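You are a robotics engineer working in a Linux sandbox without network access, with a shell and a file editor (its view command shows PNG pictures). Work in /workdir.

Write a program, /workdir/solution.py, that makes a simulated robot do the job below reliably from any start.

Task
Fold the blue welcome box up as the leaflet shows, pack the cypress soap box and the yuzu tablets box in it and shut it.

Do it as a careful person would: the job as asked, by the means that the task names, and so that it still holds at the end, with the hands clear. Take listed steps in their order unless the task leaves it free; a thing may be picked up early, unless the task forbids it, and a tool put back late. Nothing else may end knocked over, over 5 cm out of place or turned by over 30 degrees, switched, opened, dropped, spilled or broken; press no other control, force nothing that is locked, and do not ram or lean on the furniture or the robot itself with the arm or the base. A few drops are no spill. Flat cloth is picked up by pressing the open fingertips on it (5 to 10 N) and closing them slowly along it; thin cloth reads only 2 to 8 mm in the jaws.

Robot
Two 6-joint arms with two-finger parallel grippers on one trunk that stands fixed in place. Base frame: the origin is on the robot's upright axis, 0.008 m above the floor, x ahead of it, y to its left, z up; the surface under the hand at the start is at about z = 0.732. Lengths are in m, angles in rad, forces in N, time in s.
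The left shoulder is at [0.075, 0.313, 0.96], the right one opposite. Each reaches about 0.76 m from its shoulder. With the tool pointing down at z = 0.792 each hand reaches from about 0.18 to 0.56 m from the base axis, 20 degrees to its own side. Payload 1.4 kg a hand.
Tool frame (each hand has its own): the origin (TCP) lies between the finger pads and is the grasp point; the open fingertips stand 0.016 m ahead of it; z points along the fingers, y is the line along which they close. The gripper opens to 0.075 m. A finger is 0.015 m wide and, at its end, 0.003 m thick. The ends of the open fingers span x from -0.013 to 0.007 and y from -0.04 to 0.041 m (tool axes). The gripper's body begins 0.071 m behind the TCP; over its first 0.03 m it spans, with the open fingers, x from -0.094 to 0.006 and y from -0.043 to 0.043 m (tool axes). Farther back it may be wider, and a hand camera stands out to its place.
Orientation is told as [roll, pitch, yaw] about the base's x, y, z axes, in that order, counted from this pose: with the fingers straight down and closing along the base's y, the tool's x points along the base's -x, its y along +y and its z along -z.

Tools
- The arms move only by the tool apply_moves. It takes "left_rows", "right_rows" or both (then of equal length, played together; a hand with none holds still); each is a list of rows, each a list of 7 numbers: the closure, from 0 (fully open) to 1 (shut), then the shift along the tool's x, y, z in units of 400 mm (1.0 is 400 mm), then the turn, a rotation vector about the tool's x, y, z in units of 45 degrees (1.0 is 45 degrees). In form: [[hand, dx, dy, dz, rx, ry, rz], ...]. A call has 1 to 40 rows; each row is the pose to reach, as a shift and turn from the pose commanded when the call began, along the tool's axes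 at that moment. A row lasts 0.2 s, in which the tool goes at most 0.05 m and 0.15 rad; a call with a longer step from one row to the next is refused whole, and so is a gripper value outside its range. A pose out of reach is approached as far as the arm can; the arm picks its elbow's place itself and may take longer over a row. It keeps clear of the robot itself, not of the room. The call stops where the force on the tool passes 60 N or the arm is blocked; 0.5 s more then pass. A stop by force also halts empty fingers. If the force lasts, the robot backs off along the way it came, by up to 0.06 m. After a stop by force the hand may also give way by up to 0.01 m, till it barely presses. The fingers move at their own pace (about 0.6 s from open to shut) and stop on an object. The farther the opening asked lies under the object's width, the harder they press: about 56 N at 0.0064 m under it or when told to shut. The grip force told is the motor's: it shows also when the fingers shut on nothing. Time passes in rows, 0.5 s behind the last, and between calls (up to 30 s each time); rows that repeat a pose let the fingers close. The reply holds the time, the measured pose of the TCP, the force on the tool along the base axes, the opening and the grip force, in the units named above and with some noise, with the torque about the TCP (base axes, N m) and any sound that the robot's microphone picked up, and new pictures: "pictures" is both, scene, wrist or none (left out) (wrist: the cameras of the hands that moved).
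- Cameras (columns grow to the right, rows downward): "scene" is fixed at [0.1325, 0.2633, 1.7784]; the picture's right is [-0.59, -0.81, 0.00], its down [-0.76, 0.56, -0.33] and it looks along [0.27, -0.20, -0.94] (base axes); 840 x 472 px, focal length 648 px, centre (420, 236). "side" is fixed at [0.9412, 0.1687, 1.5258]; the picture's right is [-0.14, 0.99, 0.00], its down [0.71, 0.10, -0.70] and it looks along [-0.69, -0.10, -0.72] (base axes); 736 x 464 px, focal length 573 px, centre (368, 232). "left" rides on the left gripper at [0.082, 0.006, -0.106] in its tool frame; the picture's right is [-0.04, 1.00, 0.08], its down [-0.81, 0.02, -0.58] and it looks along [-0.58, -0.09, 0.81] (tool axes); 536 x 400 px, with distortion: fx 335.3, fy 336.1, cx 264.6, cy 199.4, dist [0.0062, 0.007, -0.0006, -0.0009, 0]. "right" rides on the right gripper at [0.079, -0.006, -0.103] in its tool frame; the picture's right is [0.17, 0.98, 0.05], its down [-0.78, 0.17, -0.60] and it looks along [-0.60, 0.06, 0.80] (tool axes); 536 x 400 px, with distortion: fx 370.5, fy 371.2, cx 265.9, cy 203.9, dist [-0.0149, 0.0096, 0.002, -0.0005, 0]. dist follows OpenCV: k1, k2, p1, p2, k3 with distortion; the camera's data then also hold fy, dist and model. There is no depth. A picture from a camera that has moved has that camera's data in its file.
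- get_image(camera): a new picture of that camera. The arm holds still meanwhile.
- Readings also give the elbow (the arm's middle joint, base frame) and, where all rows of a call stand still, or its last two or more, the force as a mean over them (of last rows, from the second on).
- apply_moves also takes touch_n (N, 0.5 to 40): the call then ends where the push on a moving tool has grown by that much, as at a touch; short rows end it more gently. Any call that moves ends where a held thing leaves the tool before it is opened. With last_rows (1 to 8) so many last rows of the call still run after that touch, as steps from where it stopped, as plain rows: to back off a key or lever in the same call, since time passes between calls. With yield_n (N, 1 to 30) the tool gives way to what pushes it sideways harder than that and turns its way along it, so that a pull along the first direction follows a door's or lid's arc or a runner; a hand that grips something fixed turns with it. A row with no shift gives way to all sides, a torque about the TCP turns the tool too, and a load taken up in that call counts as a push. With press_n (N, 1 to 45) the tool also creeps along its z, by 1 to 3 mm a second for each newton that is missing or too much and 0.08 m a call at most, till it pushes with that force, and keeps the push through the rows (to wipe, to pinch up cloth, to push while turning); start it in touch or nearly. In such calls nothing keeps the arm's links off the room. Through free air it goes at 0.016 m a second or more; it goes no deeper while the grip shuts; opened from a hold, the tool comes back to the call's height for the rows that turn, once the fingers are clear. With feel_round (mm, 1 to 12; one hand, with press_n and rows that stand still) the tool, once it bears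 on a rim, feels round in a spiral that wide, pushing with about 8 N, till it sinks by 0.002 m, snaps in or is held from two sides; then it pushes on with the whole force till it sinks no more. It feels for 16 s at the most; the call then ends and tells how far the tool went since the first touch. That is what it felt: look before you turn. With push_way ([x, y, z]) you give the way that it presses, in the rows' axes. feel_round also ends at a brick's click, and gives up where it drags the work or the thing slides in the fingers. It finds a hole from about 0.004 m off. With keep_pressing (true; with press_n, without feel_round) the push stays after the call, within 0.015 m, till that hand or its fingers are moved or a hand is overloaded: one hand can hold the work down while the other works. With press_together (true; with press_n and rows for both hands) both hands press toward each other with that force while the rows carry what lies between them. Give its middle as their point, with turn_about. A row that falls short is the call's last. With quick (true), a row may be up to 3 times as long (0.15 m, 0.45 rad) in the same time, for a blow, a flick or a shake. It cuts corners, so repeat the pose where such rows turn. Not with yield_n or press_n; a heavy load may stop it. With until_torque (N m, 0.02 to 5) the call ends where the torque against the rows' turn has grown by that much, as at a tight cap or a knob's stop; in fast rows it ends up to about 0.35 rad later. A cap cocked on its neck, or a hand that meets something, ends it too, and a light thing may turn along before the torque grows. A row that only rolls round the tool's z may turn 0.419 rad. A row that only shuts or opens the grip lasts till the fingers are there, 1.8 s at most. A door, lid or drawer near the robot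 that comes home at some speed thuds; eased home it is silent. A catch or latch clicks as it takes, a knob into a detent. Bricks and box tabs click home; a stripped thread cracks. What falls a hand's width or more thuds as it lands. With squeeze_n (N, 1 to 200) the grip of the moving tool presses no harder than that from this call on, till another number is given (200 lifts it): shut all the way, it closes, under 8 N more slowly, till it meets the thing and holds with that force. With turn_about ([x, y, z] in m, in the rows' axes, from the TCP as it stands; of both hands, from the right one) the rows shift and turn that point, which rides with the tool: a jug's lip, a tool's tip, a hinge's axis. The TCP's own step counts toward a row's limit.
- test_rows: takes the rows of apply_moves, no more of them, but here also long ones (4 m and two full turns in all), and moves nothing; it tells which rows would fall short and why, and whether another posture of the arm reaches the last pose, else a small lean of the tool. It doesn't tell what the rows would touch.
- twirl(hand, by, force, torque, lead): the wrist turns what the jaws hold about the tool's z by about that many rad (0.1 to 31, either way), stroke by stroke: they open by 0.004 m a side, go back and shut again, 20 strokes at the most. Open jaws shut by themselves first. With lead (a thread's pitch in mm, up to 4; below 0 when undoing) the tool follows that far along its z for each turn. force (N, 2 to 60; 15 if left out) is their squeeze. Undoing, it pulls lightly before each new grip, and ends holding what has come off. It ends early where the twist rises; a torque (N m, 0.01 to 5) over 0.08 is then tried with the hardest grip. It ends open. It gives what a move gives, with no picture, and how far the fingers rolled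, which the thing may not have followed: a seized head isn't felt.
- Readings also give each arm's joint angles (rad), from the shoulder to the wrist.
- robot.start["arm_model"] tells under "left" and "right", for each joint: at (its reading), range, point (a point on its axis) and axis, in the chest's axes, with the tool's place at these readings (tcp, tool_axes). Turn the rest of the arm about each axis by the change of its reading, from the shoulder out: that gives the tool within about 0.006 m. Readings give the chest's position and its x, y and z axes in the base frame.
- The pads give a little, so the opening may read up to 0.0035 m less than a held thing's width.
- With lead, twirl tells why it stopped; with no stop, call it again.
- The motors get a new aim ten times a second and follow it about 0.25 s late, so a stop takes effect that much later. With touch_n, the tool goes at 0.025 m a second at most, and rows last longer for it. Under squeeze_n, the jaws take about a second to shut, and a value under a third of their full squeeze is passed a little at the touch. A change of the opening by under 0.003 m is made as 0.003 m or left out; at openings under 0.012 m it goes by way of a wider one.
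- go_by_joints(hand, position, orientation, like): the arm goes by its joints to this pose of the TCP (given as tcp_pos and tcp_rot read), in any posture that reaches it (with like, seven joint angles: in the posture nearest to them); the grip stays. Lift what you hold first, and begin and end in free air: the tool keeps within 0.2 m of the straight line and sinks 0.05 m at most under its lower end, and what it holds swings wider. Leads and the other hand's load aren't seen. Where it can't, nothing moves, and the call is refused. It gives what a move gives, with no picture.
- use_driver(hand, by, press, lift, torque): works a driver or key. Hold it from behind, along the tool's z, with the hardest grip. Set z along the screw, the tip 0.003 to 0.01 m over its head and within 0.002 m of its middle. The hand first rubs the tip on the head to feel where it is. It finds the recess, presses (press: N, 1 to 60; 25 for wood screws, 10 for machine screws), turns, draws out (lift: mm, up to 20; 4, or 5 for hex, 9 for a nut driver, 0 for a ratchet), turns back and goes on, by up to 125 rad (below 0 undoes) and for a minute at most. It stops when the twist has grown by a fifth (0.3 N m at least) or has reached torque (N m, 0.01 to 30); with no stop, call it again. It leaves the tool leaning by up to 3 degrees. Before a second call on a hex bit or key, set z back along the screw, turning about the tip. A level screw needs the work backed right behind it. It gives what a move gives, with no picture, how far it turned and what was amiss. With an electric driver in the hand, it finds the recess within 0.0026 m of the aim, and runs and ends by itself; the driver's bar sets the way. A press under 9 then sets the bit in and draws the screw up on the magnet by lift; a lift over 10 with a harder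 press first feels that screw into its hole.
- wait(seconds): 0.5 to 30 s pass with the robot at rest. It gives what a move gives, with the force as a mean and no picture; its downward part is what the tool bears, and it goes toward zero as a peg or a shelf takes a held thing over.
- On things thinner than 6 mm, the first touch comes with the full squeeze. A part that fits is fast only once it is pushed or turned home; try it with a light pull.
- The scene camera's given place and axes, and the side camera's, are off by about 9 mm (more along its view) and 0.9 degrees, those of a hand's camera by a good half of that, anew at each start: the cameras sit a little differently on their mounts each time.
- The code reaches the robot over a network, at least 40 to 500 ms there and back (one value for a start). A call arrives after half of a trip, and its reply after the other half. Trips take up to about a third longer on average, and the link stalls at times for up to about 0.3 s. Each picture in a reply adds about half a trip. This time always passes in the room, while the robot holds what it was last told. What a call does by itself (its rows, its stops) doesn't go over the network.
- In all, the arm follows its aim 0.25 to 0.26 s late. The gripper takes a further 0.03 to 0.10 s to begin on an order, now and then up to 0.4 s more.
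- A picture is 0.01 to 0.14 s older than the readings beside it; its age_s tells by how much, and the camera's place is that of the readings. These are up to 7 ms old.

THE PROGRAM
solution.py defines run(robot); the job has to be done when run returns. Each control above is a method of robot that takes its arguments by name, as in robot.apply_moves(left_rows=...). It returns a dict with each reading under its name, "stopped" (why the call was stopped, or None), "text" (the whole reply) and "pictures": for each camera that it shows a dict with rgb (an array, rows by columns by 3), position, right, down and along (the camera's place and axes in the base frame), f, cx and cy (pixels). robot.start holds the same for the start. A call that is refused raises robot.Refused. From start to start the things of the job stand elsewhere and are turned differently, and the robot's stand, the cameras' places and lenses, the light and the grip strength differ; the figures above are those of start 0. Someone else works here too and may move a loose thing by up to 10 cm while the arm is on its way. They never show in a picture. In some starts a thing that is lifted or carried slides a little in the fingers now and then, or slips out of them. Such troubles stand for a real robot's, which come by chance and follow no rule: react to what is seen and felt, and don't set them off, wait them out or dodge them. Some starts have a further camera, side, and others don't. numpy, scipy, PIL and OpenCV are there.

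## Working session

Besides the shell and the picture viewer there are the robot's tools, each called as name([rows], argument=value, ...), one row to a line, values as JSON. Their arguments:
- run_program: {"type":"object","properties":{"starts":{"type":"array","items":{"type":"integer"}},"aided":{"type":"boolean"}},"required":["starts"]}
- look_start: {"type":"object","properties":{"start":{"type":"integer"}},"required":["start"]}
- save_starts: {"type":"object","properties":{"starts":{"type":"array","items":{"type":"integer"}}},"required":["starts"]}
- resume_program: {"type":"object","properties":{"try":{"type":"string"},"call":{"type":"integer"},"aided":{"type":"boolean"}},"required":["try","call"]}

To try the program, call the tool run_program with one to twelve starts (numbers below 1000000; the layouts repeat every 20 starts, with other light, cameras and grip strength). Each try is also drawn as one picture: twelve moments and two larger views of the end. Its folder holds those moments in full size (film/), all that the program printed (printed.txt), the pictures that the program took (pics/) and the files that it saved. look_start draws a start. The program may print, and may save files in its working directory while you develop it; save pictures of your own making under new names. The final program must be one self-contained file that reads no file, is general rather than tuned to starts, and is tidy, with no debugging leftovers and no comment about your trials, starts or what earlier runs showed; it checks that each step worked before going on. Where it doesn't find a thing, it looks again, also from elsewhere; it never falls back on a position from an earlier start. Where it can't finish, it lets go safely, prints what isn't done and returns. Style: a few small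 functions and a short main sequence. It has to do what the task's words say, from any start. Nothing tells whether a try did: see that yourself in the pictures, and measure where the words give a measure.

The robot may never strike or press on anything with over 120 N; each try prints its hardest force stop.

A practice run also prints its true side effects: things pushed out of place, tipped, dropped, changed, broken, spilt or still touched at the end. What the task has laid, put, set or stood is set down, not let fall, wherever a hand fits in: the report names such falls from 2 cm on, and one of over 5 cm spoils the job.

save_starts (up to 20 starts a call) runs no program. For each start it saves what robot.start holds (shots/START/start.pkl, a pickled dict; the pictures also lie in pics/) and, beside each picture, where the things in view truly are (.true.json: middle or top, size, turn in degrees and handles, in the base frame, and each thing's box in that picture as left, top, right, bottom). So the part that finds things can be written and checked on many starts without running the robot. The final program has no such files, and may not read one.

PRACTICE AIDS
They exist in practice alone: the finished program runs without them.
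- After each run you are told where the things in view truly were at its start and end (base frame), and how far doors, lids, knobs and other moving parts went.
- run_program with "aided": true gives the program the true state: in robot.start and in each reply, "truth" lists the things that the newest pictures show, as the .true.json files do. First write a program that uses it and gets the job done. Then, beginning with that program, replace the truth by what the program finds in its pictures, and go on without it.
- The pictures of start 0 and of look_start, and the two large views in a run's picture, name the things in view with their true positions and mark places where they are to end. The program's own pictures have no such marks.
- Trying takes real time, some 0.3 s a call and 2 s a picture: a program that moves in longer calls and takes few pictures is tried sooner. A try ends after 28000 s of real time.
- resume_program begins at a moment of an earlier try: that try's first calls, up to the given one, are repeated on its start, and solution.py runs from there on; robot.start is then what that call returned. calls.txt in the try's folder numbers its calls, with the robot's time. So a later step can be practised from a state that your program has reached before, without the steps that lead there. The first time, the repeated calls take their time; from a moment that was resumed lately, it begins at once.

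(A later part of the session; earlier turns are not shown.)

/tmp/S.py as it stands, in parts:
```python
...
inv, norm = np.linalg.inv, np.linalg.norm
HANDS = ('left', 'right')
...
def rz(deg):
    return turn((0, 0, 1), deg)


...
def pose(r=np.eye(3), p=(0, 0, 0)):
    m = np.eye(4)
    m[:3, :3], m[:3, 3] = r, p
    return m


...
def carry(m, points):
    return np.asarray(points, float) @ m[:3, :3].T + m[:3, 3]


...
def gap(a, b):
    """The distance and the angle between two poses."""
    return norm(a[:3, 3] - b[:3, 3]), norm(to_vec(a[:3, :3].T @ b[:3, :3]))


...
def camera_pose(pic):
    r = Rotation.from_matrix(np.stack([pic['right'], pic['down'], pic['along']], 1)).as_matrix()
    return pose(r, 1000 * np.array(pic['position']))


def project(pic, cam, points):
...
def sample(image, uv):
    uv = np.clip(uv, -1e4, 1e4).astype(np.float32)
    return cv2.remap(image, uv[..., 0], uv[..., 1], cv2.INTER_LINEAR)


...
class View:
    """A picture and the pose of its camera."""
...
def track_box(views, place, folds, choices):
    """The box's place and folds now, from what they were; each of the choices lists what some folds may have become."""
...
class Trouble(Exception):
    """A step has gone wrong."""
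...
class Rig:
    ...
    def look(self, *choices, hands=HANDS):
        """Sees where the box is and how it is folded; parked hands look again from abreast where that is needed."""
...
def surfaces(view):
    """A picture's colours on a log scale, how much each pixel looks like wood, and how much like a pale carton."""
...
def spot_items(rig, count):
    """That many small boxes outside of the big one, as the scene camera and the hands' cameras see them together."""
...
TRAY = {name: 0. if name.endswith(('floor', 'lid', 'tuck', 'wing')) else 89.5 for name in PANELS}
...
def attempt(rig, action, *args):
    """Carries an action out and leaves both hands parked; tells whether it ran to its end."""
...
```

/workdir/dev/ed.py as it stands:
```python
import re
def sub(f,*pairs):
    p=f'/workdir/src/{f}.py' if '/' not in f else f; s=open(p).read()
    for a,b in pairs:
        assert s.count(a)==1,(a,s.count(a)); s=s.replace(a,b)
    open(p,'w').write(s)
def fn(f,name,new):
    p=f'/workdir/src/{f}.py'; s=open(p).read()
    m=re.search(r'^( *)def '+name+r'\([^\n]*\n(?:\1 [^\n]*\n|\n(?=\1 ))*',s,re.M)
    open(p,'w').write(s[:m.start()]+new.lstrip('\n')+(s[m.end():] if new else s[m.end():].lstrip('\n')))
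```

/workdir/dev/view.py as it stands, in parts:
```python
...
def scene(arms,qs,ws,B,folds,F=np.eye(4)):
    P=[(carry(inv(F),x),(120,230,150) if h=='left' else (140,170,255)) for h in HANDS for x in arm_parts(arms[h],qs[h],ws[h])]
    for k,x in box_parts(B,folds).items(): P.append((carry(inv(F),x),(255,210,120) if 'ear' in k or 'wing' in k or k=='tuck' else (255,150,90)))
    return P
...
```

View /workdir/v/a.png

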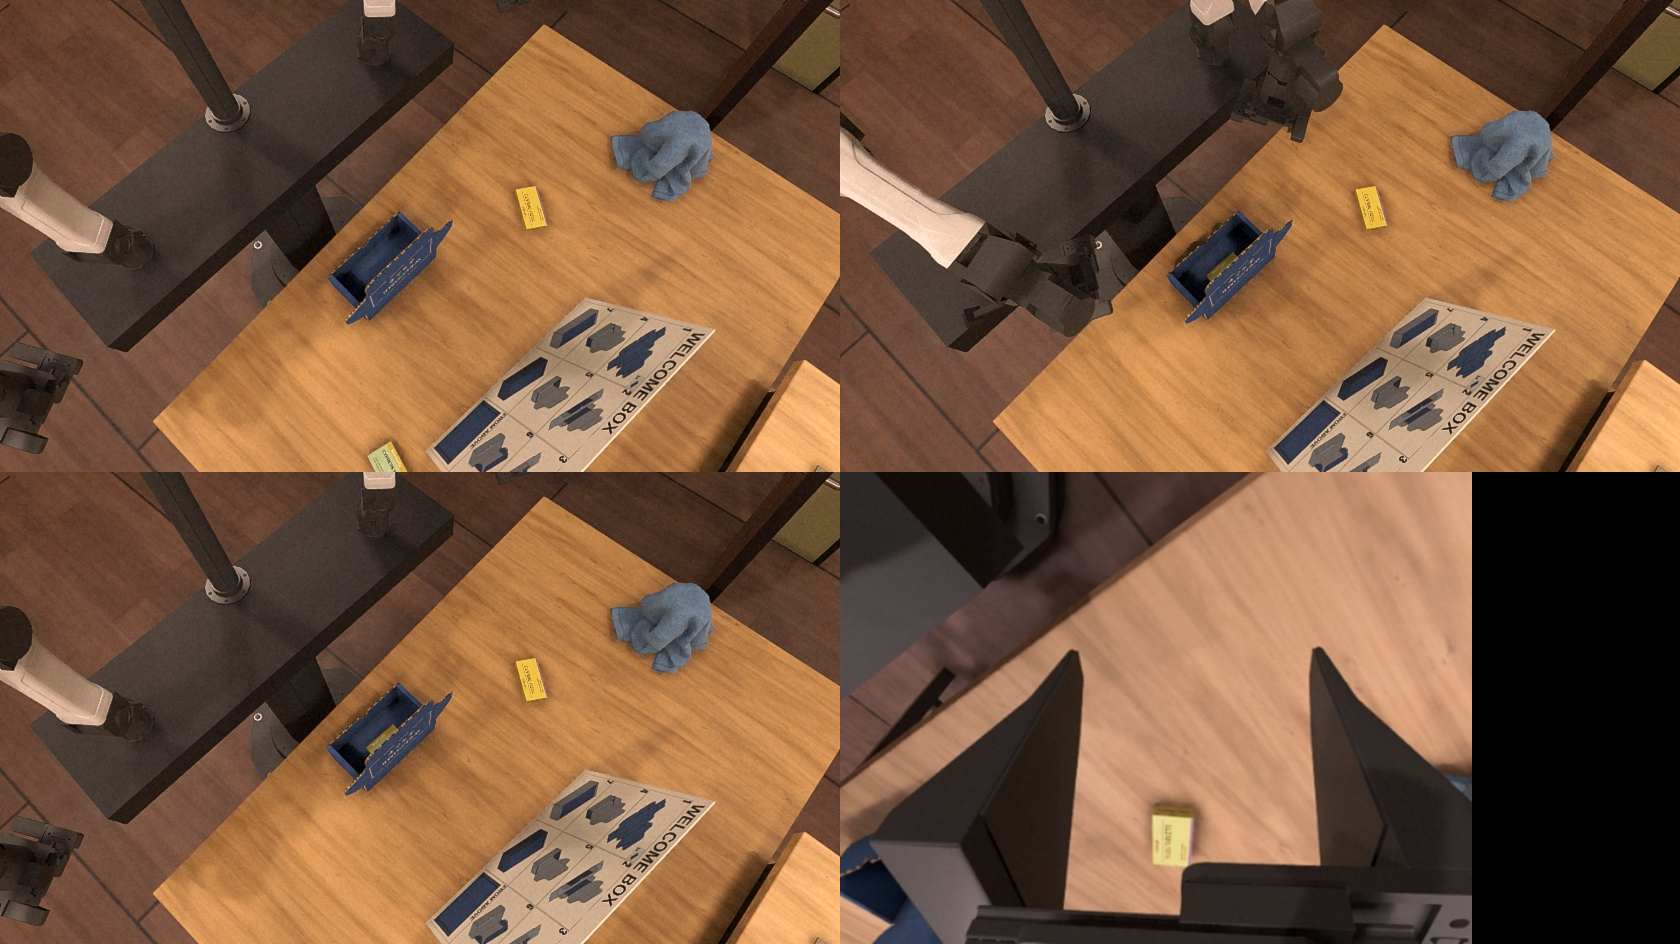

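```bash
cd /workdir && cat > /tmp/c.py <<'E'
import sys,pickle,glob,json; sys.path.insert(0,'/tmp')
from S import *
np.set_printoptions(precision=2,suppress=True,linewidth=200)
P=np.array([json.load(open(f))['position'] for f in glob.glob('shots/*/pics/*scene.json')])
print(len(P),np.percentile(P[:,0],[0,10,50,75,90,95,100]))
d='runs/134_start442/pics/'
def load(n):
    p=json.load(open(d+n+'.json')); p['rgb']=cv2.imread(d+n+'.png')[...,::-1].copy(); return View(p,camera_pose(p))
print(load('402_scene').camera[:3,3]); C=[]
for n in ('402_scene','420_scene'):
    v=load(n); place=track_box([v],pose(rz(-2),(371,5,732)),dict(TRAY),[])[0]
    pts=carry(place,[[(x,y,25) for x in range(-10,31,2) for y in range(-30,31,2)]])
    c=np.median(sample(surfaces(v)[0],project(v.pic,v.camera,pts))[0],0); C.append(c-c.mean())
print('change',norm(C[0]-C[1]))
# keep the parked looks around the packing
out={}
for r in sorted(glob.glob('runs/133_*')):
    L=pickle.load(open(r+'/log.pkl','rb'))['log']; views=[]; K=[]
    for e in L:
        if e['kind']=='pic': views.append(e)
        elif e['kind']=='look':
            if e['hands']==HANDS and e['tfolds']['left outer']>85 and e['tfolds']['left wing']<30:
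                n=sum(gap(t,e['tbox'])[0]<50 for t,_ in e['items'].values())
                K.append((n,e['place'],[(v['cam'],v['pic'],v['camera']) for v in views[-3:]]))
            views=[]
    out[r[-3:]]=K; del L
pickle.dump(out,open('/tmp/packlooks.pkl','wb'))
rows=[]
for k in ('430','433','439'):
    row=[]
    for n in (0,1,2):
        _,place,vs=[x for x in out[k] if x[0]==n][-1]
        for cam,pic,camera in vs[1:]:
            im=cv2.resize(pic['rgb'][...,::-1],None,fx=2,fy=2)
            for z,col in ((20,(0,0,255)),(37,(0,255,0))):
                cv2.polylines(im,[np.int32(2*project(pic,camera,carry(place,[(-10,-30,z),(30,-30,z),(30,30,z),(-10,30,z)])))],True,col)
            c=2*project(pic,camera,carry(place,(0,0,30))); row.append(cv2.getRectSubPix(im,(250,250),tuple(map(float,c))))
    rows.append(np.hstack(row))
cv2.imwrite('v/a.png',(255*(np.vstack(rows)/255.)**.65).astype(np.uint8))
E
python3 /tmp/c.py
```

```text
120 [-0.11  0.02  0.16  0.22  0.38  0.49  0.65]
[ 652.7 -174.7 1770.6]
change 0.12931408
```

View /workdir/v/a.png

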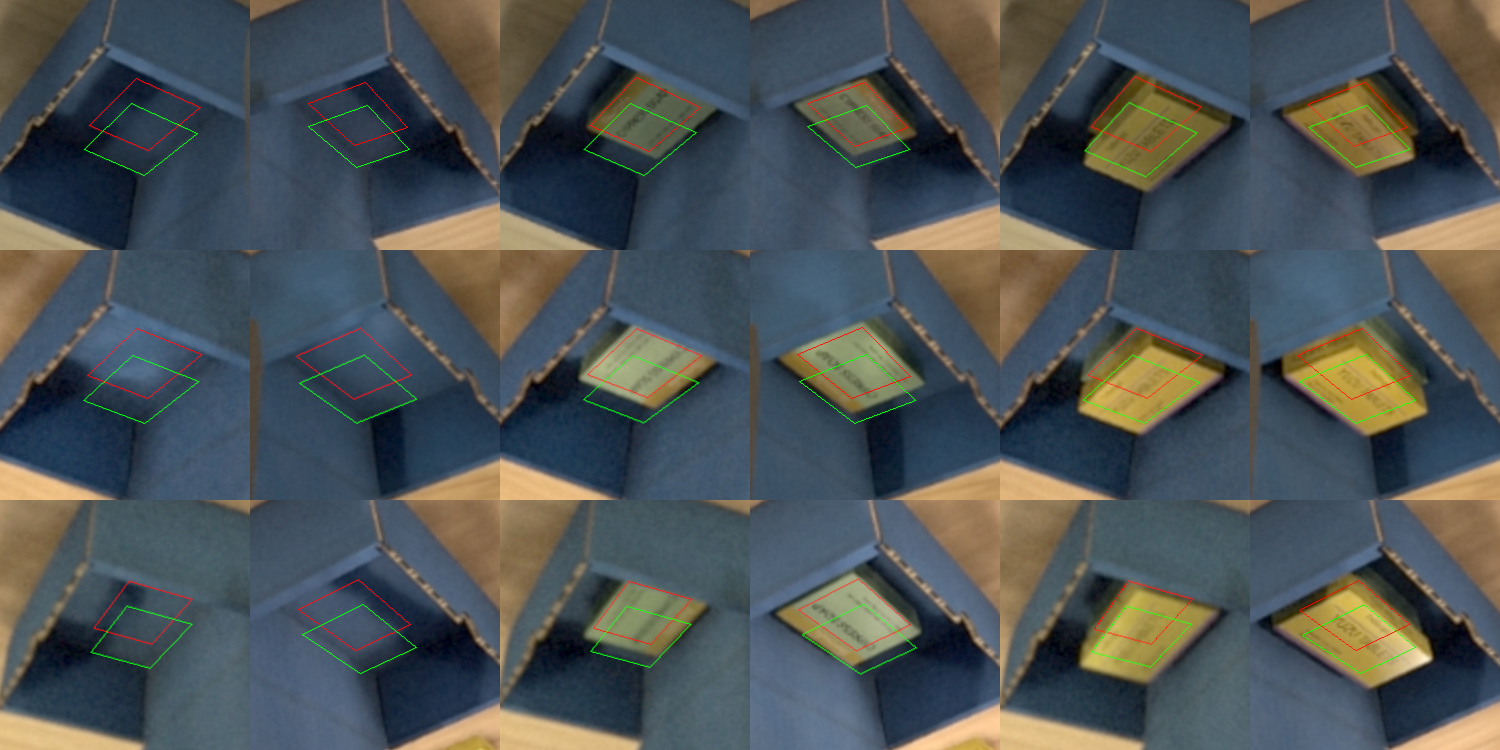

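```bash
cd /workdir && python3 - <<'E'
import sys; sys.path.insert(0,'dev')
from ed import *
fn('h_pack','contents','''
def contents(rig):
    """The colour in the middle of the tray, apart from its brightness, as the parked hands see it."""
    points = carry(rig.place, [[(x, y, 25) for x in range(-10, 31, 2) for y in range(-30, 31, 2)]])
    colour = np.mean([np.median(sample(surfaces(view)[0], project(view.pic, view.camera, points))[0], 0)
                      for view in map(rig.view, HANDS)], 0)
    return colour - colour.mean()
''')
fn('h_pack','pack','''
def pack(rig):
    packed, colour = 0, contents(rig)
    for _ in range(8):
        item = min(spot_items(rig, 2 - packed), key=lambda i: i.size[0])
        attempt(rig, put_in, item, packed)
        rig.look()
        before, colour = colour, contents(rig)
        packed += int(norm(colour - before) > .12)
        if packed == 2:
            return
    raise Trouble('a small box could not be put in')
''')
E
diff keep/src_134/h_pack.py src/h_pack.py | wc -l; cat src/*.py > /tmp/S.py; python3 - <<'E'
import sys,pickle; sys.path.insert(0,'/tmp')
from S import *
class R:
    def __init__(s,place,vs): s.place=place; s.v={c:View(p,m) for c,p,m in vs}
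    def view(s,c): return s.v[c]
for k,K in pickle.load(open('/tmp/packlooks.pkl','rb')).items():
    C=[(n,contents(R(p,vs))) for n,p,vs in K]
    print(k,' '.join(f'{a}>{b}:{norm(x-y):.2f}' for (a,x),(b,y) in zip(C,C[1:])))
E
python3 - <<'E'
import glob,json
P=sorted(((json.load(open(f))['position'],f.split('/')[3]) for f in glob.glob('/workdir/shots/*/pics/*scene.json')),reverse=True)
print([(n,[round(v,2) for v in p]) for p,n in P[:8]])
E
```

```text
21
430 0>0:0.01 0>1:0.42 1>2:0.44
431 0>0:0.00 0>1:0.39 1>2:0.34
432 0>0:0.01 0>1:0.53 1>2:0.48
433 0>0:0.01 0>1:0.56 1>2:0.56
434 0>0:0.00 0>1:0.52 1>2:0.57
435 0>0:0.00 0>1:0.54 1>2:0.58
436 0>0:0.00 0>1:0.44 1>2:0.35
437 0>0:0.00 0>0:0.01 0>1:0.34 1>2:0.31
438 0>0:0.00 0>1:0.45 1>2:0.34
439 0>0:0.00 0>1:0.46 1>2:0.47
445 0>0:0.00 0>0:0.00 0>1:0.55 1>2:0.48
446 0>0:0.00 0>1:0.43 1>2:0.41
[('374', [0.65, 0.06, 1.81]), ('327', [0.63, -0.07, 1.71]), ('300', [0.61, -0.06, 1.71]), ('27', [0.58, -0.03, 1.73]), ('340', [0.55, -0.04, 2.09]), ('323', [0.5, -0.03, 1.73]), ('308', [0.49, 0.15, 1.82]), ('350', [0.48, 0.11, 1.84])]
```

```bash
cd /workdir && python3 - <<'E'
from itertools import groupby
import glob
for d in sorted(glob.glob('runs/134_*')):
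    L=[l.split() for l in open(d+'/calls.txt') if l[0].isdigit()]
    print(d[-3:],' '.join((f"{len(g)}" if k=='apply_moves' else f"i{len(g)}") for k,g in ((k,list(g)) for k,g in groupby(L[52:],key=lambda l:l[3]))).replace(' i3 1 i2 1','A').replace(' i3','L').replace(' i2','m').replace(' i1','.'))
E
head -3 runs/134_start448/calls.txt; cat runs/134_start448/printed.txt
```

```text
440 i1 1 i5 1. 1. 8L 1L 7L 8L 23L 7L 7L 8L 14A4L 1m 3m 5L 1m 3m 5L 1m 3m 5L 1m 3m 5L 1m 5m 8m 15L 4L 4m 6m 14L 4L 1 i4 1. 1. 4. 5 i4 1 i4 1. 1. 151. 5 i4 4m 10L 4m 10L 3m 38A
441 i1 1L 1L 25L 7L 7L 8L 14L 7L 7L 8L 14A4L 1m 3m 5L 1m 3m 5L 1m 3m 5L 1m 3m 5L 1m 5m 8m 17L 10L 5m 6m 15L 4L 1 i4 1. 1. 4. 5 i4 1 i4 1. 1. 157. 5 i4 4m 10L 4m 10L 3m 39A
442 i1 1 i5 1. 1. 7L 1L 21L 7L 8L 7L 8L 14A4L 1m 3m 5L 1m 3m 5L 1m 3m 5L 1m 3m 5L 1m 5m 8m 3L 4m 3m 17L 4L 4m 6m 3L 5m 1m 16L 4L 1 i4 1. 1. 4. 5 i4 1L 1L 1L 3
443 i1 1 i5 1. 1. 7 i5 1. 1. 8L 1L 20L 7L 8L 19L 7L 8L 14A4L 1m 3m 5L 1m 3m 5L 1m 3m 5L 1m 3m 5L 1m 5m 8m 15L 4L 4m 6m 15L 4L 1 i4 1. 1. 4. 5 i4 1 i4 1. 1. 99. 5 i4 4m 10L 4m 10L 3m 39A
444 i1 1L 1L 21L 7L 7L 8L 21L 7L 8L 7L 8L 14A4L 1m 3m 5L 1m 3m 5L 1m 3m 5L 1m 3m 5L 1m 5m 8m 15L 4L 4m 6m 15L 4L 1 i4 1. 1. 4. 5 i4 1 i4 1. 1. 53. 5 i4 4m 10L 4m 10L 3m 39A
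447 i1 1 i5 1. 1. 111L 1L 28L 7L 7L 8L 19L 7L 7L 8L 14A4L 1m 3m 5L 1m 3m 5L 1m 3m 5L 1m 3m 5L 1m 5m 8m 15L 4L 4m 6m 16L 4L 1 i4 1. 1. 4. 5 i4 1 i4 1. 1. 93. 5 i4 4m 10L 4m 10L 3m 38A
448 i1 1L 1L 15L 7L 11L 8L 16L 10L 7L 8L 14A4L 1m 3m 5L 1m 3m 5L 1m 3m 5L 1m 3m 5L 1m 5m 8m 17L 11L 4m 6m 15L 4L 1 i4 1. 1. 4. 5 i4 1 i4 1. 1. 71. 5 i4 4m 10L 5m 10L 3m 45A
449 i1 1L 1L 13L 7L 10L 8L 13L 7L 10L 7L 8L 14A4L 1m 3m 5L 1m 3m 5A3L 1m 3m 5L 1m 3m 5L 1m 5m 8m 15L 4L 5m 6m 16L 4L 1 i4 1. 1. 4. 5 i4 1 i4 1. 1. 81. 5 i4 4m 10L 4m 10L 3m 38A
450 i1 1 i5 1. 1. 8L 1L 21L 9L 7L 7L 8L 13L 7L 7L 8L 14A4L 1m 3m 5L 1m 3m 5L 1m 3m 5L 1m 3m 5L 1m 5m 8m 15L 4L 4m 6m 17L 4L 1 i4 1. 1. 4. 5 i4 1 i4 1. 1. 123. 5 i4 4m 10L 4m 10L 3m 39A
453 i1 1 i5 1. 1. 167L 1L 22L 7L 8L 22L 7L 8L 14A4L 1m 3m 5L 1m 3m 5L 1m 3m 5L 1m 3m 5L 1m 5m 8m 16L 4L 4m 6m 16L 4L 1 i4 1. 1. 4. 5 i4 1 i4 1. 1. 175. 5 i4 4m 10L 4m 10L 3m 39A
454 i1 1 i5 1. 1. 8L 1L 32L 30L 7L 7L 8L 11L 7L 7L 8L 14A4L 1m 3m 5L 1m 3m 5L 1m 3m 5L 1m 3m 5L 1m 5m 8m 15L 4L 4m 6m 17L 10L 1 i4 1. 1. 4. 5 i4 1 i4 1. 1. 77. 5 i4 4m 10L 4m 10L 3m 41A
465 i1 1 i5 1. 1. 8L 1L 12L 7L 9L 8L 21L 7L 8L 14A4L 1m 3m 5L 1m 3m 5L 1m 3m 5L 1m 3m 5L 1m 5m 8m 17L 10L 4m 6m 17L 4L 1 i4 1. 1. 5. 5 i4 1 i4 1. 1. 105. 5 i4 4m 10L 4m 10L 3m 39A
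1 3.4 s apply_moves
2 3.5 s get_image
3 7.2 s apply_moves
The box is folded, packed and shut.
```

```bash
cd /workdir && cat src/*.py > solution.py && python3 -m py_compile solution.py && cp solution.py keep/sol_135.py && cp -r src keep/src_135 && diff keep/sol_134.py solution.py
```

```text
1420,1421c1420
<     """The colour in the middle of the tray, apart from its brightness."""
<     view = rig.view('scene')
---
>     """The colour in the middle of the tray, apart from its brightness, as the parked hands see it."""
1423c1422,1423
<     colour = np.median(sample(surfaces(view)[0], project(view.pic, view.camera, points))[0], 0)
---
>     colour = np.mean([np.median(sample(surfaces(view)[0], project(view.pic, view.camera, points))[0], 0)
>                       for view in map(rig.view, HANDS)], 0)
1428c1428
<     packed = 0
---
>     packed, colour = 0, contents(rig)
1431d1430
<         before = contents(rig)
1434c1433,1434
<         packed += int(norm(contents(rig) - before) > .12)
---
>         before, colour = colour, contents(rig)
>         packed += int(norm(colour - before) > .12)
```

run_program(starts=[442,451,452,455,456,457,458,459,460,461,462,466])

```text
start 442: the program ran to its end; ended at 1245 s after 600 calls; force stops 0; side effects: none; picture: runs/135_start442/film.png
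truly, at the start (base frame, m): blue welcome box middle [0.424, -0.014, 0.733], turned -55.0 degrees; cypress soap box middle [0.575, -0.233, 0.741], turned -16.0 degrees; blue welcome box inside top [0.428, -0.012, 0.735], turned -55.0 degrees; yuzu tablets box middle [0.501, 0.308, 0.739], turned 144.0 degrees; blue welcome box left inner wall middle [0.318, 0.139, 0.733], turned to -0.0 degrees (shut 90.0, open 0.0); blue welcome box left wall top middle [0.336, 0.114, 0.733], turned to -0.0 degrees (shut 90.0, open 0.0); blue welcome box left outer wall middle [0.355, 0.087, 0.733], turned to -0.0 degrees (shut 90.0, open 0.0); blue welcome box left front ear middle [0.295, 0.034, 0.733], turned to -0.0 degrees (shut 90.0, open 0.0); blue welcome box left back ear middle [0.425, 0.124, 0.733], turned to 0.0 degrees (shut 90.0, open 0.0); blue welcome box front wall middle [0.358, -0.059, 0.733], turned to 0.0 degrees (shut 90.0, open 0.0); blue welcome box left lid wing middle [0.497, 0.162, 0.733], turned to 0.0 degrees (shut 90.0, open 0.0); blue welcome box back wall middle [0.491, 0.032, 0.733], turned to -0.0 degrees (shut 90.0, open 0.0); blue welcome box lid middle [0.555, 0.077, 0.733], turned to -0.0 degrees (shut 90.0, open 0.0); blue welcome box right front ear middle [0.423, -0.151, 0.733], turned to -0.0 degrees (shut 90.0, open 0.0); blue welcome box right outer wall middle [0.494, -0.115, 0.733], turned to -0.0 degrees (shut 90.0, open 0.0); blue welcome box right back ear middle [0.553, -0.061, 0.733], turned to 0.0 degrees (shut 90.0, open 0.0)
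truly, at the end (base frame, m): blue welcome box middle [0.376, 0.006, 0.733], turned -89.0 degrees; cypress soap box middle [0.388, 0.005, 0.744], turned 91.0 degrees; yuzu tablets box middle [0.388, 0.004, 0.761], turned 91.0 degrees; blue welcome box left wall top middle [0.375, 0.096, 0.791], turned to 94.2 degrees (shut 90.0, open 0.0); blue welcome box right wall top middle [0.377, -0.084, 0.791], turned to 92.2 degrees (shut 90.0, open 0.0); blue welcome box left front ear middle [0.346, 0.096, 0.761], turned to 89.4 degrees (shut 90.0, open 0.0); blue welcome box left outer wall middle [0.375, 0.099, 0.762], turned to 89.5 degrees (shut 90.0, open 0.0); blue welcome box left inner wall middle [0.375, 0.092, 0.763], turned to 85.1 degrees (shut 90.0, open 0.0); blue welcome box left lid wing middle [0.377, 0.087, 0.768], turned to 92.1 degrees (shut 90.0, open 0.0); blue welcome box right outer wall middle [0.377, -0.088, 0.762], turned to 89.5 degrees (shut 90.0, open 0.0); blue welcome box right inner wall middle [0.377, -0.081, 0.763], turned to 87.1 degrees (shut 90.0, open 0.0); blue welcome box right lid wing middle [0.378, -0.075, 0.768], turned to 92.1 degrees (shut 90.0, open 0.0); blue welcome box left back ear middle [0.404, 0.096, 0.76], turned to 89.5 degrees (shut 90.0, open 0.0); blue welcome box right back ear middle [0.406, -0.084, 0.76], turned to 89.5 degrees (shut 90.0, open 0.0); blue welcome box lid middle [0.377, 0.006, 0.789], turned to 91.5 degrees (shut 90.0, open 0.0); blue welcome box front wall middle [0.324, 0.005, 0.762], turned to 89.3 degrees (shut 90.0, open 0.0)
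truly, parts that move: blue welcome box left inner wall turns from 90 (shut) to 0 (open) degrees: -0 at the start, -0 to 110.1 on the way, 85.1 at the end; blue welcome box left wall top turns from 90 (shut) to 0 (open) degrees: -0 at the start, -0 to 99.6 on the way, 94.2 at the end; blue welcome box left outer wall turns from 90 (shut) to 0 (open) degrees: -0 at the start, -0 to 90.5 on the way, 89.5 at the end; blue welcome box left front ear turns from 90 (shut) to 0 (open) degrees: -0 at the start, -24.4 to 152.8 on the way, 89.4 at the end; blue welcome box left back ear turns from 90 (shut) to 0 (open) degrees: 0 at the start, -26.2 to 148.4 on the way, 89.5 at the end; blue welcome box front wall turns from 90 (shut) to 0 (open) degrees: 0 at the start, 0 to 147.2 on the way, 89.3 at the end; blue welcome box left lid wing turns from 90 (shut) to 0 (open) degrees: 0 at the start, -0.1 to 159.9 on the way, 92.1 at the end; blue welcome box back wall turns from 90 (shut) to 0 (open) degrees: -0 at the start, -0 to 147.6 on the way, 91.1 at the end
The box is folded, packed and shut.

start 451: the program ran to its end; ended at 1444 s after 718 calls; force stops 0; side effects: none; picture: runs/135_start451/film.png
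truly, at the start (base frame, m): blue welcome box middle [0.294, 0.115, 0.736], turned -85.0 degrees; cypress soap box middle [0.473, -0.088, 0.743], turned 67.0 degrees; blue welcome box inside top [0.298, 0.116, 0.737], turned -85.0 degrees; yuzu tablets box middle [0.372, 0.489, 0.743], turned 26.0 degrees; blue welcome box left inner wall middle [0.279, 0.301, 0.736], turned to -0.0 degrees (shut 90.0, open 0.0); blue welcome box left wall top middle [0.282, 0.27, 0.736], turned to -0.0 degrees (shut 90.0, open 0.0); blue welcome box left outer wall middle [0.284, 0.238, 0.736], turned to -0.0 degrees (shut 90.0, open 0.0); blue welcome box left front ear middle [0.206, 0.221, 0.736], turned to -0.0 degrees (shut 90.0, open 0.0); blue welcome box left back ear middle [0.364, 0.234, 0.736], turned to 0.0 degrees (shut 90.0, open 0.0); blue welcome box front wall middle [0.214, 0.109, 0.736], turned to 0.0 degrees (shut 90.0, open 0.0); blue welcome box left lid wing middle [0.445, 0.231, 0.736], turned to 0.0 degrees (shut 90.0, open 0.0); blue welcome box back wall middle [0.374, 0.122, 0.736], turned to -0.0 degrees (shut 90.0, open 0.0); blue welcome box lid middle [0.453, 0.128, 0.736], turned to -0.0 degrees (shut 90.0, open 0.0); blue welcome box right inner wall middle [0.309, -0.07, 0.736], turned to -0.0 degrees (shut 90.0, open 0.0); blue welcome box right front ear middle [0.224, -0.003, 0.736], turned to -0.0 degrees (shut 90.0, open 0.0); blue welcome box right outer wall middle [0.304, -0.007, 0.736], turned to -0.0 degrees (shut 90.0, open 0.0)
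truly, at the end (base frame, m): blue welcome box middle [0.387, 0.01, 0.736], turned -90.0 degrees; yuzu tablets box middle [0.397, 0.011, 0.763], turned -90.0 degrees; blue welcome box right wall top middle [0.387, -0.08, 0.794], turned to 91.9 degrees (shut 90.0, open 0.0); blue welcome box left wall top middle [0.386, 0.1, 0.793], turned to 94.0 degrees (shut 90.0, open 0.0); blue welcome box right front ear middle [0.357, -0.08, 0.763], turned to 89.4 degrees (shut 90.0, open 0.0); blue welcome box left front ear middle [0.357, 0.1, 0.763], turned to 89.4 degrees (shut 90.0, open 0.0); blue welcome box right outer wall middle [0.387, -0.083, 0.765], turned to 89.5 degrees (shut 90.0, open 0.0); blue welcome box left outer wall middle [0.386, 0.104, 0.765], turned to 89.5 degrees (shut 90.0, open 0.0); blue welcome box right inner wall middle [0.387, -0.076, 0.765], turned to 87.4 degrees (shut 90.0, open 0.0); blue welcome box right lid wing middle [0.388, -0.071, 0.77], turned to 93.8 degrees (shut 90.0, open 0.0); blue welcome box left inner wall middle [0.386, 0.096, 0.765], turned to 85.3 degrees (shut 90.0, open 0.0); blue welcome box left lid wing middle [0.388, 0.091, 0.77], turned to 93.1 degrees (shut 90.0, open 0.0); blue welcome box right back ear middle [0.415, -0.08, 0.763], turned to 89.5 degrees (shut 90.0, open 0.0); blue welcome box left back ear middle [0.415, 0.1, 0.763], turned to 89.5 degrees (shut 90.0, open 0.0); blue welcome box front wall middle [0.335, 0.01, 0.764], turned to 89.3 degrees (shut 90.0, open 0.0); blue welcome box tuck flap middle [0.338, 0.01, 0.764], turned to 88.0 degrees (shut 90.0, open 0.0)
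truly, parts that move: blue welcome box left inner wall turns from 90 (shut) to 0 (open) degrees: -0 at the start, -0 to 105.8 on the way, 85.3 at the end; blue welcome box left wall top turns from 90 (shut) to 0 (open) degrees: -0 at the start, -0 to 99.4 on the way, 94 at the end; blue welcome box left outer wall turns from 90 (shut) to 0 (open) degrees: -0 at the start, -0 to 90.4 on the way, 89.5 at the end; blue welcome box left front ear turns from 90 (shut) to 0 (open) degrees: -0 at the start, -9.5 to 147.8 on the way, 89.4 at the end; blue welcome box left back ear turns from 90 (shut) to 0 (open) degrees: 0 at the start, -10.2 to 145.9 on the way, 89.5 at the end; blue welcome box front wall turns from 90 (shut) to 0 (open) degrees: 0 at the start, 0 to 141.2 on the way, 89.3 at the end; blue welcome box left lid wing turns from 90 (shut) to 0 (open) degrees: 0 at the start, 0 to 162 on the way, 93.1 at the end; blue welcome box back wall turns from 90 (shut) to 0 (open) degrees: -0 at the start, -0 to 141.2 on the way, 91.1 at the end
The box is folded, packed and shut.

start 452: the program ran to its end; ended at 1312 s after 606 calls; force stops 0; side effects: none; picture: runs/135_start452/film.png
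truly, at the start (base frame, m): blue welcome box middle [0.267, 0.041, 0.732], turned -118.0 degrees; cypress soap box middle [0.454, -0.223, 0.739], turned -158.0 degrees; blue welcome box inside top [0.27, 0.039, 0.733], turned -118.0 degrees; yuzu tablets box middle [0.463, 0.354, 0.738], turned 130.0 degrees; blue welcome box right back ear middle [0.283, -0.096, 0.732], turned to 0.0 degrees (shut 90.0, open 0.0); blue welcome box right lid wing middle [0.359, -0.126, 0.732], turned to 0.0 degrees (shut 90.0, open 0.0); blue welcome box back wall middle [0.338, 0.002, 0.732], turned to -0.0 degrees (shut 90.0, open 0.0); blue welcome box lid middle [0.407, -0.035, 0.732], turned to -0.0 degrees (shut 90.0, open 0.0); blue welcome box right outer wall middle [0.209, -0.067, 0.732], turned to -0.0 degrees (shut 90.0, open 0.0); blue welcome box left outer wall middle [0.325, 0.149, 0.732], turned to -0.0 degrees (shut 90.0, open 0.0); blue welcome box left wall top middle [0.34, 0.177, 0.732], turned to -0.0 degrees (shut 90.0, open 0.0); blue welcome box left front ear middle [0.25, 0.177, 0.732], turned to -0.0 degrees (shut 90.0, open 0.0); blue welcome box right wall top middle [0.193, -0.096, 0.732], turned to -0.0 degrees (shut 90.0, open 0.0); blue welcome box left inner wall middle [0.355, 0.205, 0.732], turned to -0.0 degrees (shut 90.0, open 0.0); blue welcome box tuck flap middle [0.473, -0.07, 0.732], turned to -0.0 degrees (shut 90.0, open 0.0); blue welcome box left back ear middle [0.39, 0.102, 0.732], turned to 0.0 degrees (shut 90.0, open 0.0)
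truly, at the end (base frame, m): blue welcome box middle [0.383, 0.006, 0.732], turned -89.0 degrees; cypress soap box middle [0.394, 0.004, 0.742], turned -89.0 degrees; blue welcome box inside top [0.387, 0.006, 0.733], turned -89.0 degrees; yuzu tablets box middle [0.399, -0.001, 0.759], turned 90.0 degrees; blue welcome box left wall top middle [0.382, 0.096, 0.789], turned to 94.2 degrees (shut 90.0, open 0.0); blue welcome box right wall top middle [0.384, -0.085, 0.79], turned to 89.6 degrees (shut 90.0, open 0.0); blue welcome box left front ear middle [0.353, 0.095, 0.759], turned to 89.4 degrees (shut 90.0, open 0.0); blue welcome box left outer wall middle [0.382, 0.099, 0.761], turned to 89.5 degrees (shut 90.0, open 0.0); blue welcome box right outer wall middle [0.384, -0.088, 0.761], turned to 89.5 degrees (shut 90.0, open 0.0); blue welcome box left inner wall middle [0.382, 0.092, 0.761], turned to 85.0 degrees (shut 90.0, open 0.0); blue welcome box left lid wing middle [0.383, 0.087, 0.766], turned to 92.1 degrees (shut 90.0, open 0.0); blue welcome box right inner wall middle [0.384, -0.081, 0.761], turned to 89.7 degrees (shut 90.0, open 0.0); blue welcome box right lid wing middle [0.385, -0.075, 0.766], turned to 92.9 degrees (shut 90.0, open 0.0); blue welcome box left back ear middle [0.41, 0.096, 0.759], turned to 89.5 degrees (shut 90.0, open 0.0); blue welcome box right back ear middle [0.412, -0.084, 0.759], turned to 89.4 degrees (shut 90.0, open 0.0); blue welcome box lid middle [0.383, 0.006, 0.787], turned to 91.4 degrees (shut 90.0, open 0.0)
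truly, parts that move: blue welcome box right back ear turns from 90 (shut) to 0 (open) degrees: 0 at the start, -12.5 to 148.7 on the way, 89.4 at the end; blue welcome box right lid wing turns from 90 (shut) to 0 (open) degrees: 0 at the start, 0 to 162 on the way, 92.9 at the end; blue welcome box back wall turns from 90 (shut) to 0 (open) degrees: -0 at the start, -0 to 142.1 on the way, 91.1 at the end; blue welcome box lid turns from 90 (shut) to 0 (open) degrees: -0 at the start, -9.6 to 91.4 on the way, 91.4 at the end; blue welcome box right outer wall turns from 90 (shut) to 0 (open) degrees: -0 at the start, -0.7 to 90.4 on the way, 89.5 at the end; blue welcome box left outer wall turns from 90 (shut) to 0 (open) degrees: -0 at the start, -0 to 90.5 on the way, 89.5 at the end; blue welcome box left wall top turns from 90 (shut) to 0 (open) degrees: -0 at the start, -0 to 99.5 on the way, 94.2 at the end; blue welcome box left front ear turns from 90 (shut) to 0 (open) degrees: -0 at the start, -10 to 148.5 on the way, 89.4 at the end
The box is folded, packed and shut.

start 455: the program ran to its end; ended at 1471 s after 711 calls; force stops 0; side effects: none; picture: runs/135_start455/film.png
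truly, at the start (base frame, m): blue welcome box middle [0.337, 0.101, 0.732], turned -66.0 degrees; cypress soap box middle [0.565, -0.192, 0.74], turned 124.0 degrees; blue welcome box inside top [0.34, 0.103, 0.733], turned -66.0 degrees; yuzu tablets box middle [0.494, 0.434, 0.738], turned 10.0 degrees; blue welcome box left back ear middle [0.363, 0.236, 0.732], turned to 0.0 degrees (shut 90.0, open 0.0); blue welcome box left inner wall middle [0.261, 0.271, 0.732], turned to -0.0 degrees (shut 90.0, open 0.0); blue welcome box left wall top middle [0.274, 0.242, 0.732], turned to -0.0 degrees (shut 90.0, open 0.0); blue welcome box left outer wall middle [0.287, 0.213, 0.732], turned to -0.0 degrees (shut 90.0, open 0.0); blue welcome box left lid wing middle [0.441, 0.26, 0.732], turned to 0.0 degrees (shut 90.0, open 0.0); blue welcome box left front ear middle [0.219, 0.171, 0.732], turned to -0.0 degrees (shut 90.0, open 0.0); blue welcome box back wall middle [0.41, 0.134, 0.732], turned to -0.0 degrees (shut 90.0, open 0.0); blue welcome box lid middle [0.482, 0.166, 0.732], turned to -0.0 degrees (shut 90.0, open 0.0); blue welcome box tuck flap middle [0.551, 0.197, 0.732], turned to -0.0 degrees (shut 90.0, open 0.0); blue welcome box front wall middle [0.264, 0.068, 0.732], turned to 0.0 degrees (shut 90.0, open 0.0); blue welcome box right back ear middle [0.455, 0.031, 0.732], turned to 0.0 degrees (shut 90.0, open 0.0); blue welcome box right lid wing middle [0.525, 0.072, 0.732], turned to 0.0 degrees (shut 90.0, open 0.0)
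truly, at the end (base frame, m): blue welcome box middle [0.395, -0.021, 0.732], turned -89.0 degrees; cypress soap box middle [0.406, -0.019, 0.743], turned -91.0 degrees; blue welcome box inside top [0.399, -0.021, 0.733], turned -89.0 degrees; yuzu tablets box middle [0.403, -0.021, 0.76], turned -90.0 degrees; blue welcome box right wall top middle [0.396, -0.111, 0.79], turned to 94.0 degrees (shut 90.0, open 0.0); blue welcome box right front ear middle [0.367, -0.111, 0.76], turned to 89.4 degrees (shut 90.0, open 0.0); blue welcome box left wall top middle [0.394, 0.069, 0.79], turned to 92.3 degrees (shut 90.0, open 0.0); blue welcome box right outer wall middle [0.396, -0.114, 0.761], turned to 89.5 degrees (shut 90.0, open 0.0); blue welcome box right lid wing middle [0.397, -0.102, 0.766], turned to 90.8 degrees (shut 90.0, open 0.0); blue welcome box right inner wall middle [0.396, -0.107, 0.761], turned to 85.2 degrees (shut 90.0, open 0.0); blue welcome box left front ear middle [0.364, 0.069, 0.76], turned to 89.4 degrees (shut 90.0, open 0.0); blue welcome box left outer wall middle [0.394, 0.073, 0.761], turned to 89.5 degrees (shut 90.0, open 0.0); blue welcome box left inner wall middle [0.394, 0.066, 0.761], turned to 87.0 degrees (shut 90.0, open 0.0); blue welcome box left lid wing middle [0.395, 0.06, 0.767], turned to 92.4 degrees (shut 90.0, open 0.0); blue welcome box right back ear middle [0.424, -0.11, 0.759], turned to 89.5 degrees (shut 90.0, open 0.0); blue welcome box left back ear middle [0.422, 0.07, 0.759], turned to 89.5 degrees (shut 90.0, open 0.0)
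truly, parts that move: blue welcome box left back ear turns from 90 (shut) to 0 (open) degrees: 0 at the start, -7.3 to 150.1 on the way, 89.5 at the end; blue welcome box left inner wall turns from 90 (shut) to 0 (open) degrees: -0 at the start, -0 to 110.9 on the way, 87 at the end; blue welcome box left wall top turns from 90 (shut) to 0 (open) degrees: -0 at the start, -0 to 99.6 on the way, 92.3 at the end; blue welcome box left outer wall turns from 90 (shut) to 0 (open) degrees: -0 at the start, -0 to 90.5 on the way, 89.5 at the end; blue welcome box left lid wing turns from 90 (shut) to 0 (open) degrees: 0 at the start, 0 to 160.8 on the way, 92.4 at the end; blue welcome box left front ear turns from 90 (shut) to 0 (open) degrees: -0 at the start, -10.9 to 151.9 on the way, 89.4 at the end; blue welcome box back wall turns from 90 (shut) to 0 (open) degrees: -0 at the start, -0 to 140.6 on the way, 91.1 at the end; blue welcome box lid turns from 90 (shut) to 0 (open) degrees: -0 at the start, -8 to 91.5 on the way, 91.5 at the end
The box is folded, packed and shut.

start 456: the program ran to its end; ended at 1275 s after 677 calls; force stops 1, the hardest at 60 N; side effects: none; picture: runs/135_start456/film.png
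truly, at the start (base frame, m): blue welcome box middle [0.377, -0.097, 0.743], turned -82.0 degrees; cypress soap box middle [0.551, -0.262, 0.751], turned -16.0 degrees; blue welcome box inside top [0.381, -0.097, 0.745], turned -82.0 degrees; yuzu tablets box middle [0.511, 0.309, 0.75], turned 84.0 degrees; blue welcome box right inner wall middle [0.403, -0.282, 0.743], turned to -0.0 degrees (shut 90.0, open 0.0); blue welcome box right front ear middle [0.315, -0.22, 0.743], turned to -0.0 degrees (shut 90.0, open 0.0); blue welcome box right wall top middle [0.399, -0.251, 0.743], turned to -0.0 degrees (shut 90.0, open 0.0); blue pyjama top middle [0.573, 0.609, 0.776], its own corners (two of the hem, then the upper outer ends) [[0.615, 0.517, 0.745], [0.608, 0.609, 0.743], [0.637, 0.685, 0.746], [0.482, 0.565, 0.743]], the middle of its top edge [0.522, 0.699, 0.752], 23% lying open; blue welcome box right outer wall middle [0.394, -0.219, 0.743], turned to -0.0 degrees (shut 90.0, open 0.0); blue welcome box left inner wall middle [0.352, 0.087, 0.743], turned to -0.0 degrees (shut 90.0, open 0.0)
truly, at the end (base frame, m): blue welcome box middle [0.37, 0.005, 0.743], turned -90.0 degrees; cypress soap box middle [0.38, 0.009, 0.754], turned 90.0 degrees; blue welcome box inside top [0.374, 0.005, 0.745], turned -90.0 degrees; yuzu tablets box middle [0.385, 0.005, 0.771], turned -90.0 degrees; blue welcome box right wall top middle [0.37, -0.085, 0.801], turned to 91.3 degrees (shut 90.0, open 0.0); blue welcome box left wall top middle [0.37, 0.095, 0.801], turned to 94.2 degrees (shut 90.0, open 0.0); blue welcome box left front ear middle [0.341, 0.095, 0.771], turned to 89.4 degrees (shut 90.0, open 0.0); blue welcome box right outer wall middle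 [0.37, -0.089, 0.773], turned to 89.5 degrees (shut 90.0, open 0.0); blue welcome box left outer wall middle [0.37, 0.099, 0.773], turned to 89.5 degrees (shut 90.0, open 0.0); blue welcome box right inner wall middle [0.37, -0.081, 0.773], turned to 88.0 degrees (shut 90.0, open 0.0); blue welcome box right lid wing middle [0.372, -0.076, 0.778], turned to 92.6 degrees (shut 90.0, open 0.0); blue welcome box left inner wall middle [0.37, 0.091, 0.773], turned to 85.0 degrees (shut 90.0, open 0.0); blue welcome box left lid wing middle [0.371, 0.086, 0.778], turned to 92.2 degrees (shut 90.0, open 0.0); blue welcome box right back ear middle [0.399, -0.085, 0.77], turned to 89.4 degrees (shut 90.0, open 0.0); blue welcome box left back ear middle [0.399, 0.095, 0.77], turned to 89.5 degrees (shut 90.0, open 0.0); blue welcome box lid middle [0.371, 0.005, 0.799], turned to 91.4 degrees (shut 90.0, open 0.0)
truly, parts that move: blue welcome box right inner wall turns from 90 (shut) to 0 (open) degrees: -0 at the start, -0 to 110.3 on the way, 88 at the end; blue welcome box right front ear turns from 90 (shut) to 0 (open) degrees: -0 at the start, -25 to 152.3 on the way, 89.5 at the end; blue welcome box right wall top turns from 90 (shut) to 0 (open) degrees: -0 at the start, -0.5 to 91.9 on the way, 91.3 at the end; blue welcome box right outer wall turns from 90 (shut) to 0 (open) degrees: -0 at the start, -1.3 to 90.4 on the way, 89.5 at the end; blue welcome box left inner wall turns from 90 (shut) to 0 (open) degrees: -0 at the start, -0 to 111.1 on the way, 85 at the end; blue welcome box left back ear turns from 90 (shut) to 0 (open) degrees: 0 at the start, -16 to 146 on the way, 89.5 at the end; blue welcome box left wall top turns from 90 (shut) to 0 (open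) degrees: -0 at the start, -0 to 99.5 on the way, 94.2 at the end; blue welcome box left outer wall turns from 90 (shut) to 0 (open) degrees: -0 at the start, -0 to 90.5 on the way, 89.5 at the end
The box is folded, packed and shut.

start 457: the program ran to its end; ended at 1090 s after 530 calls; force stops 0; side effects: none; picture: runs/135_start457/film.png
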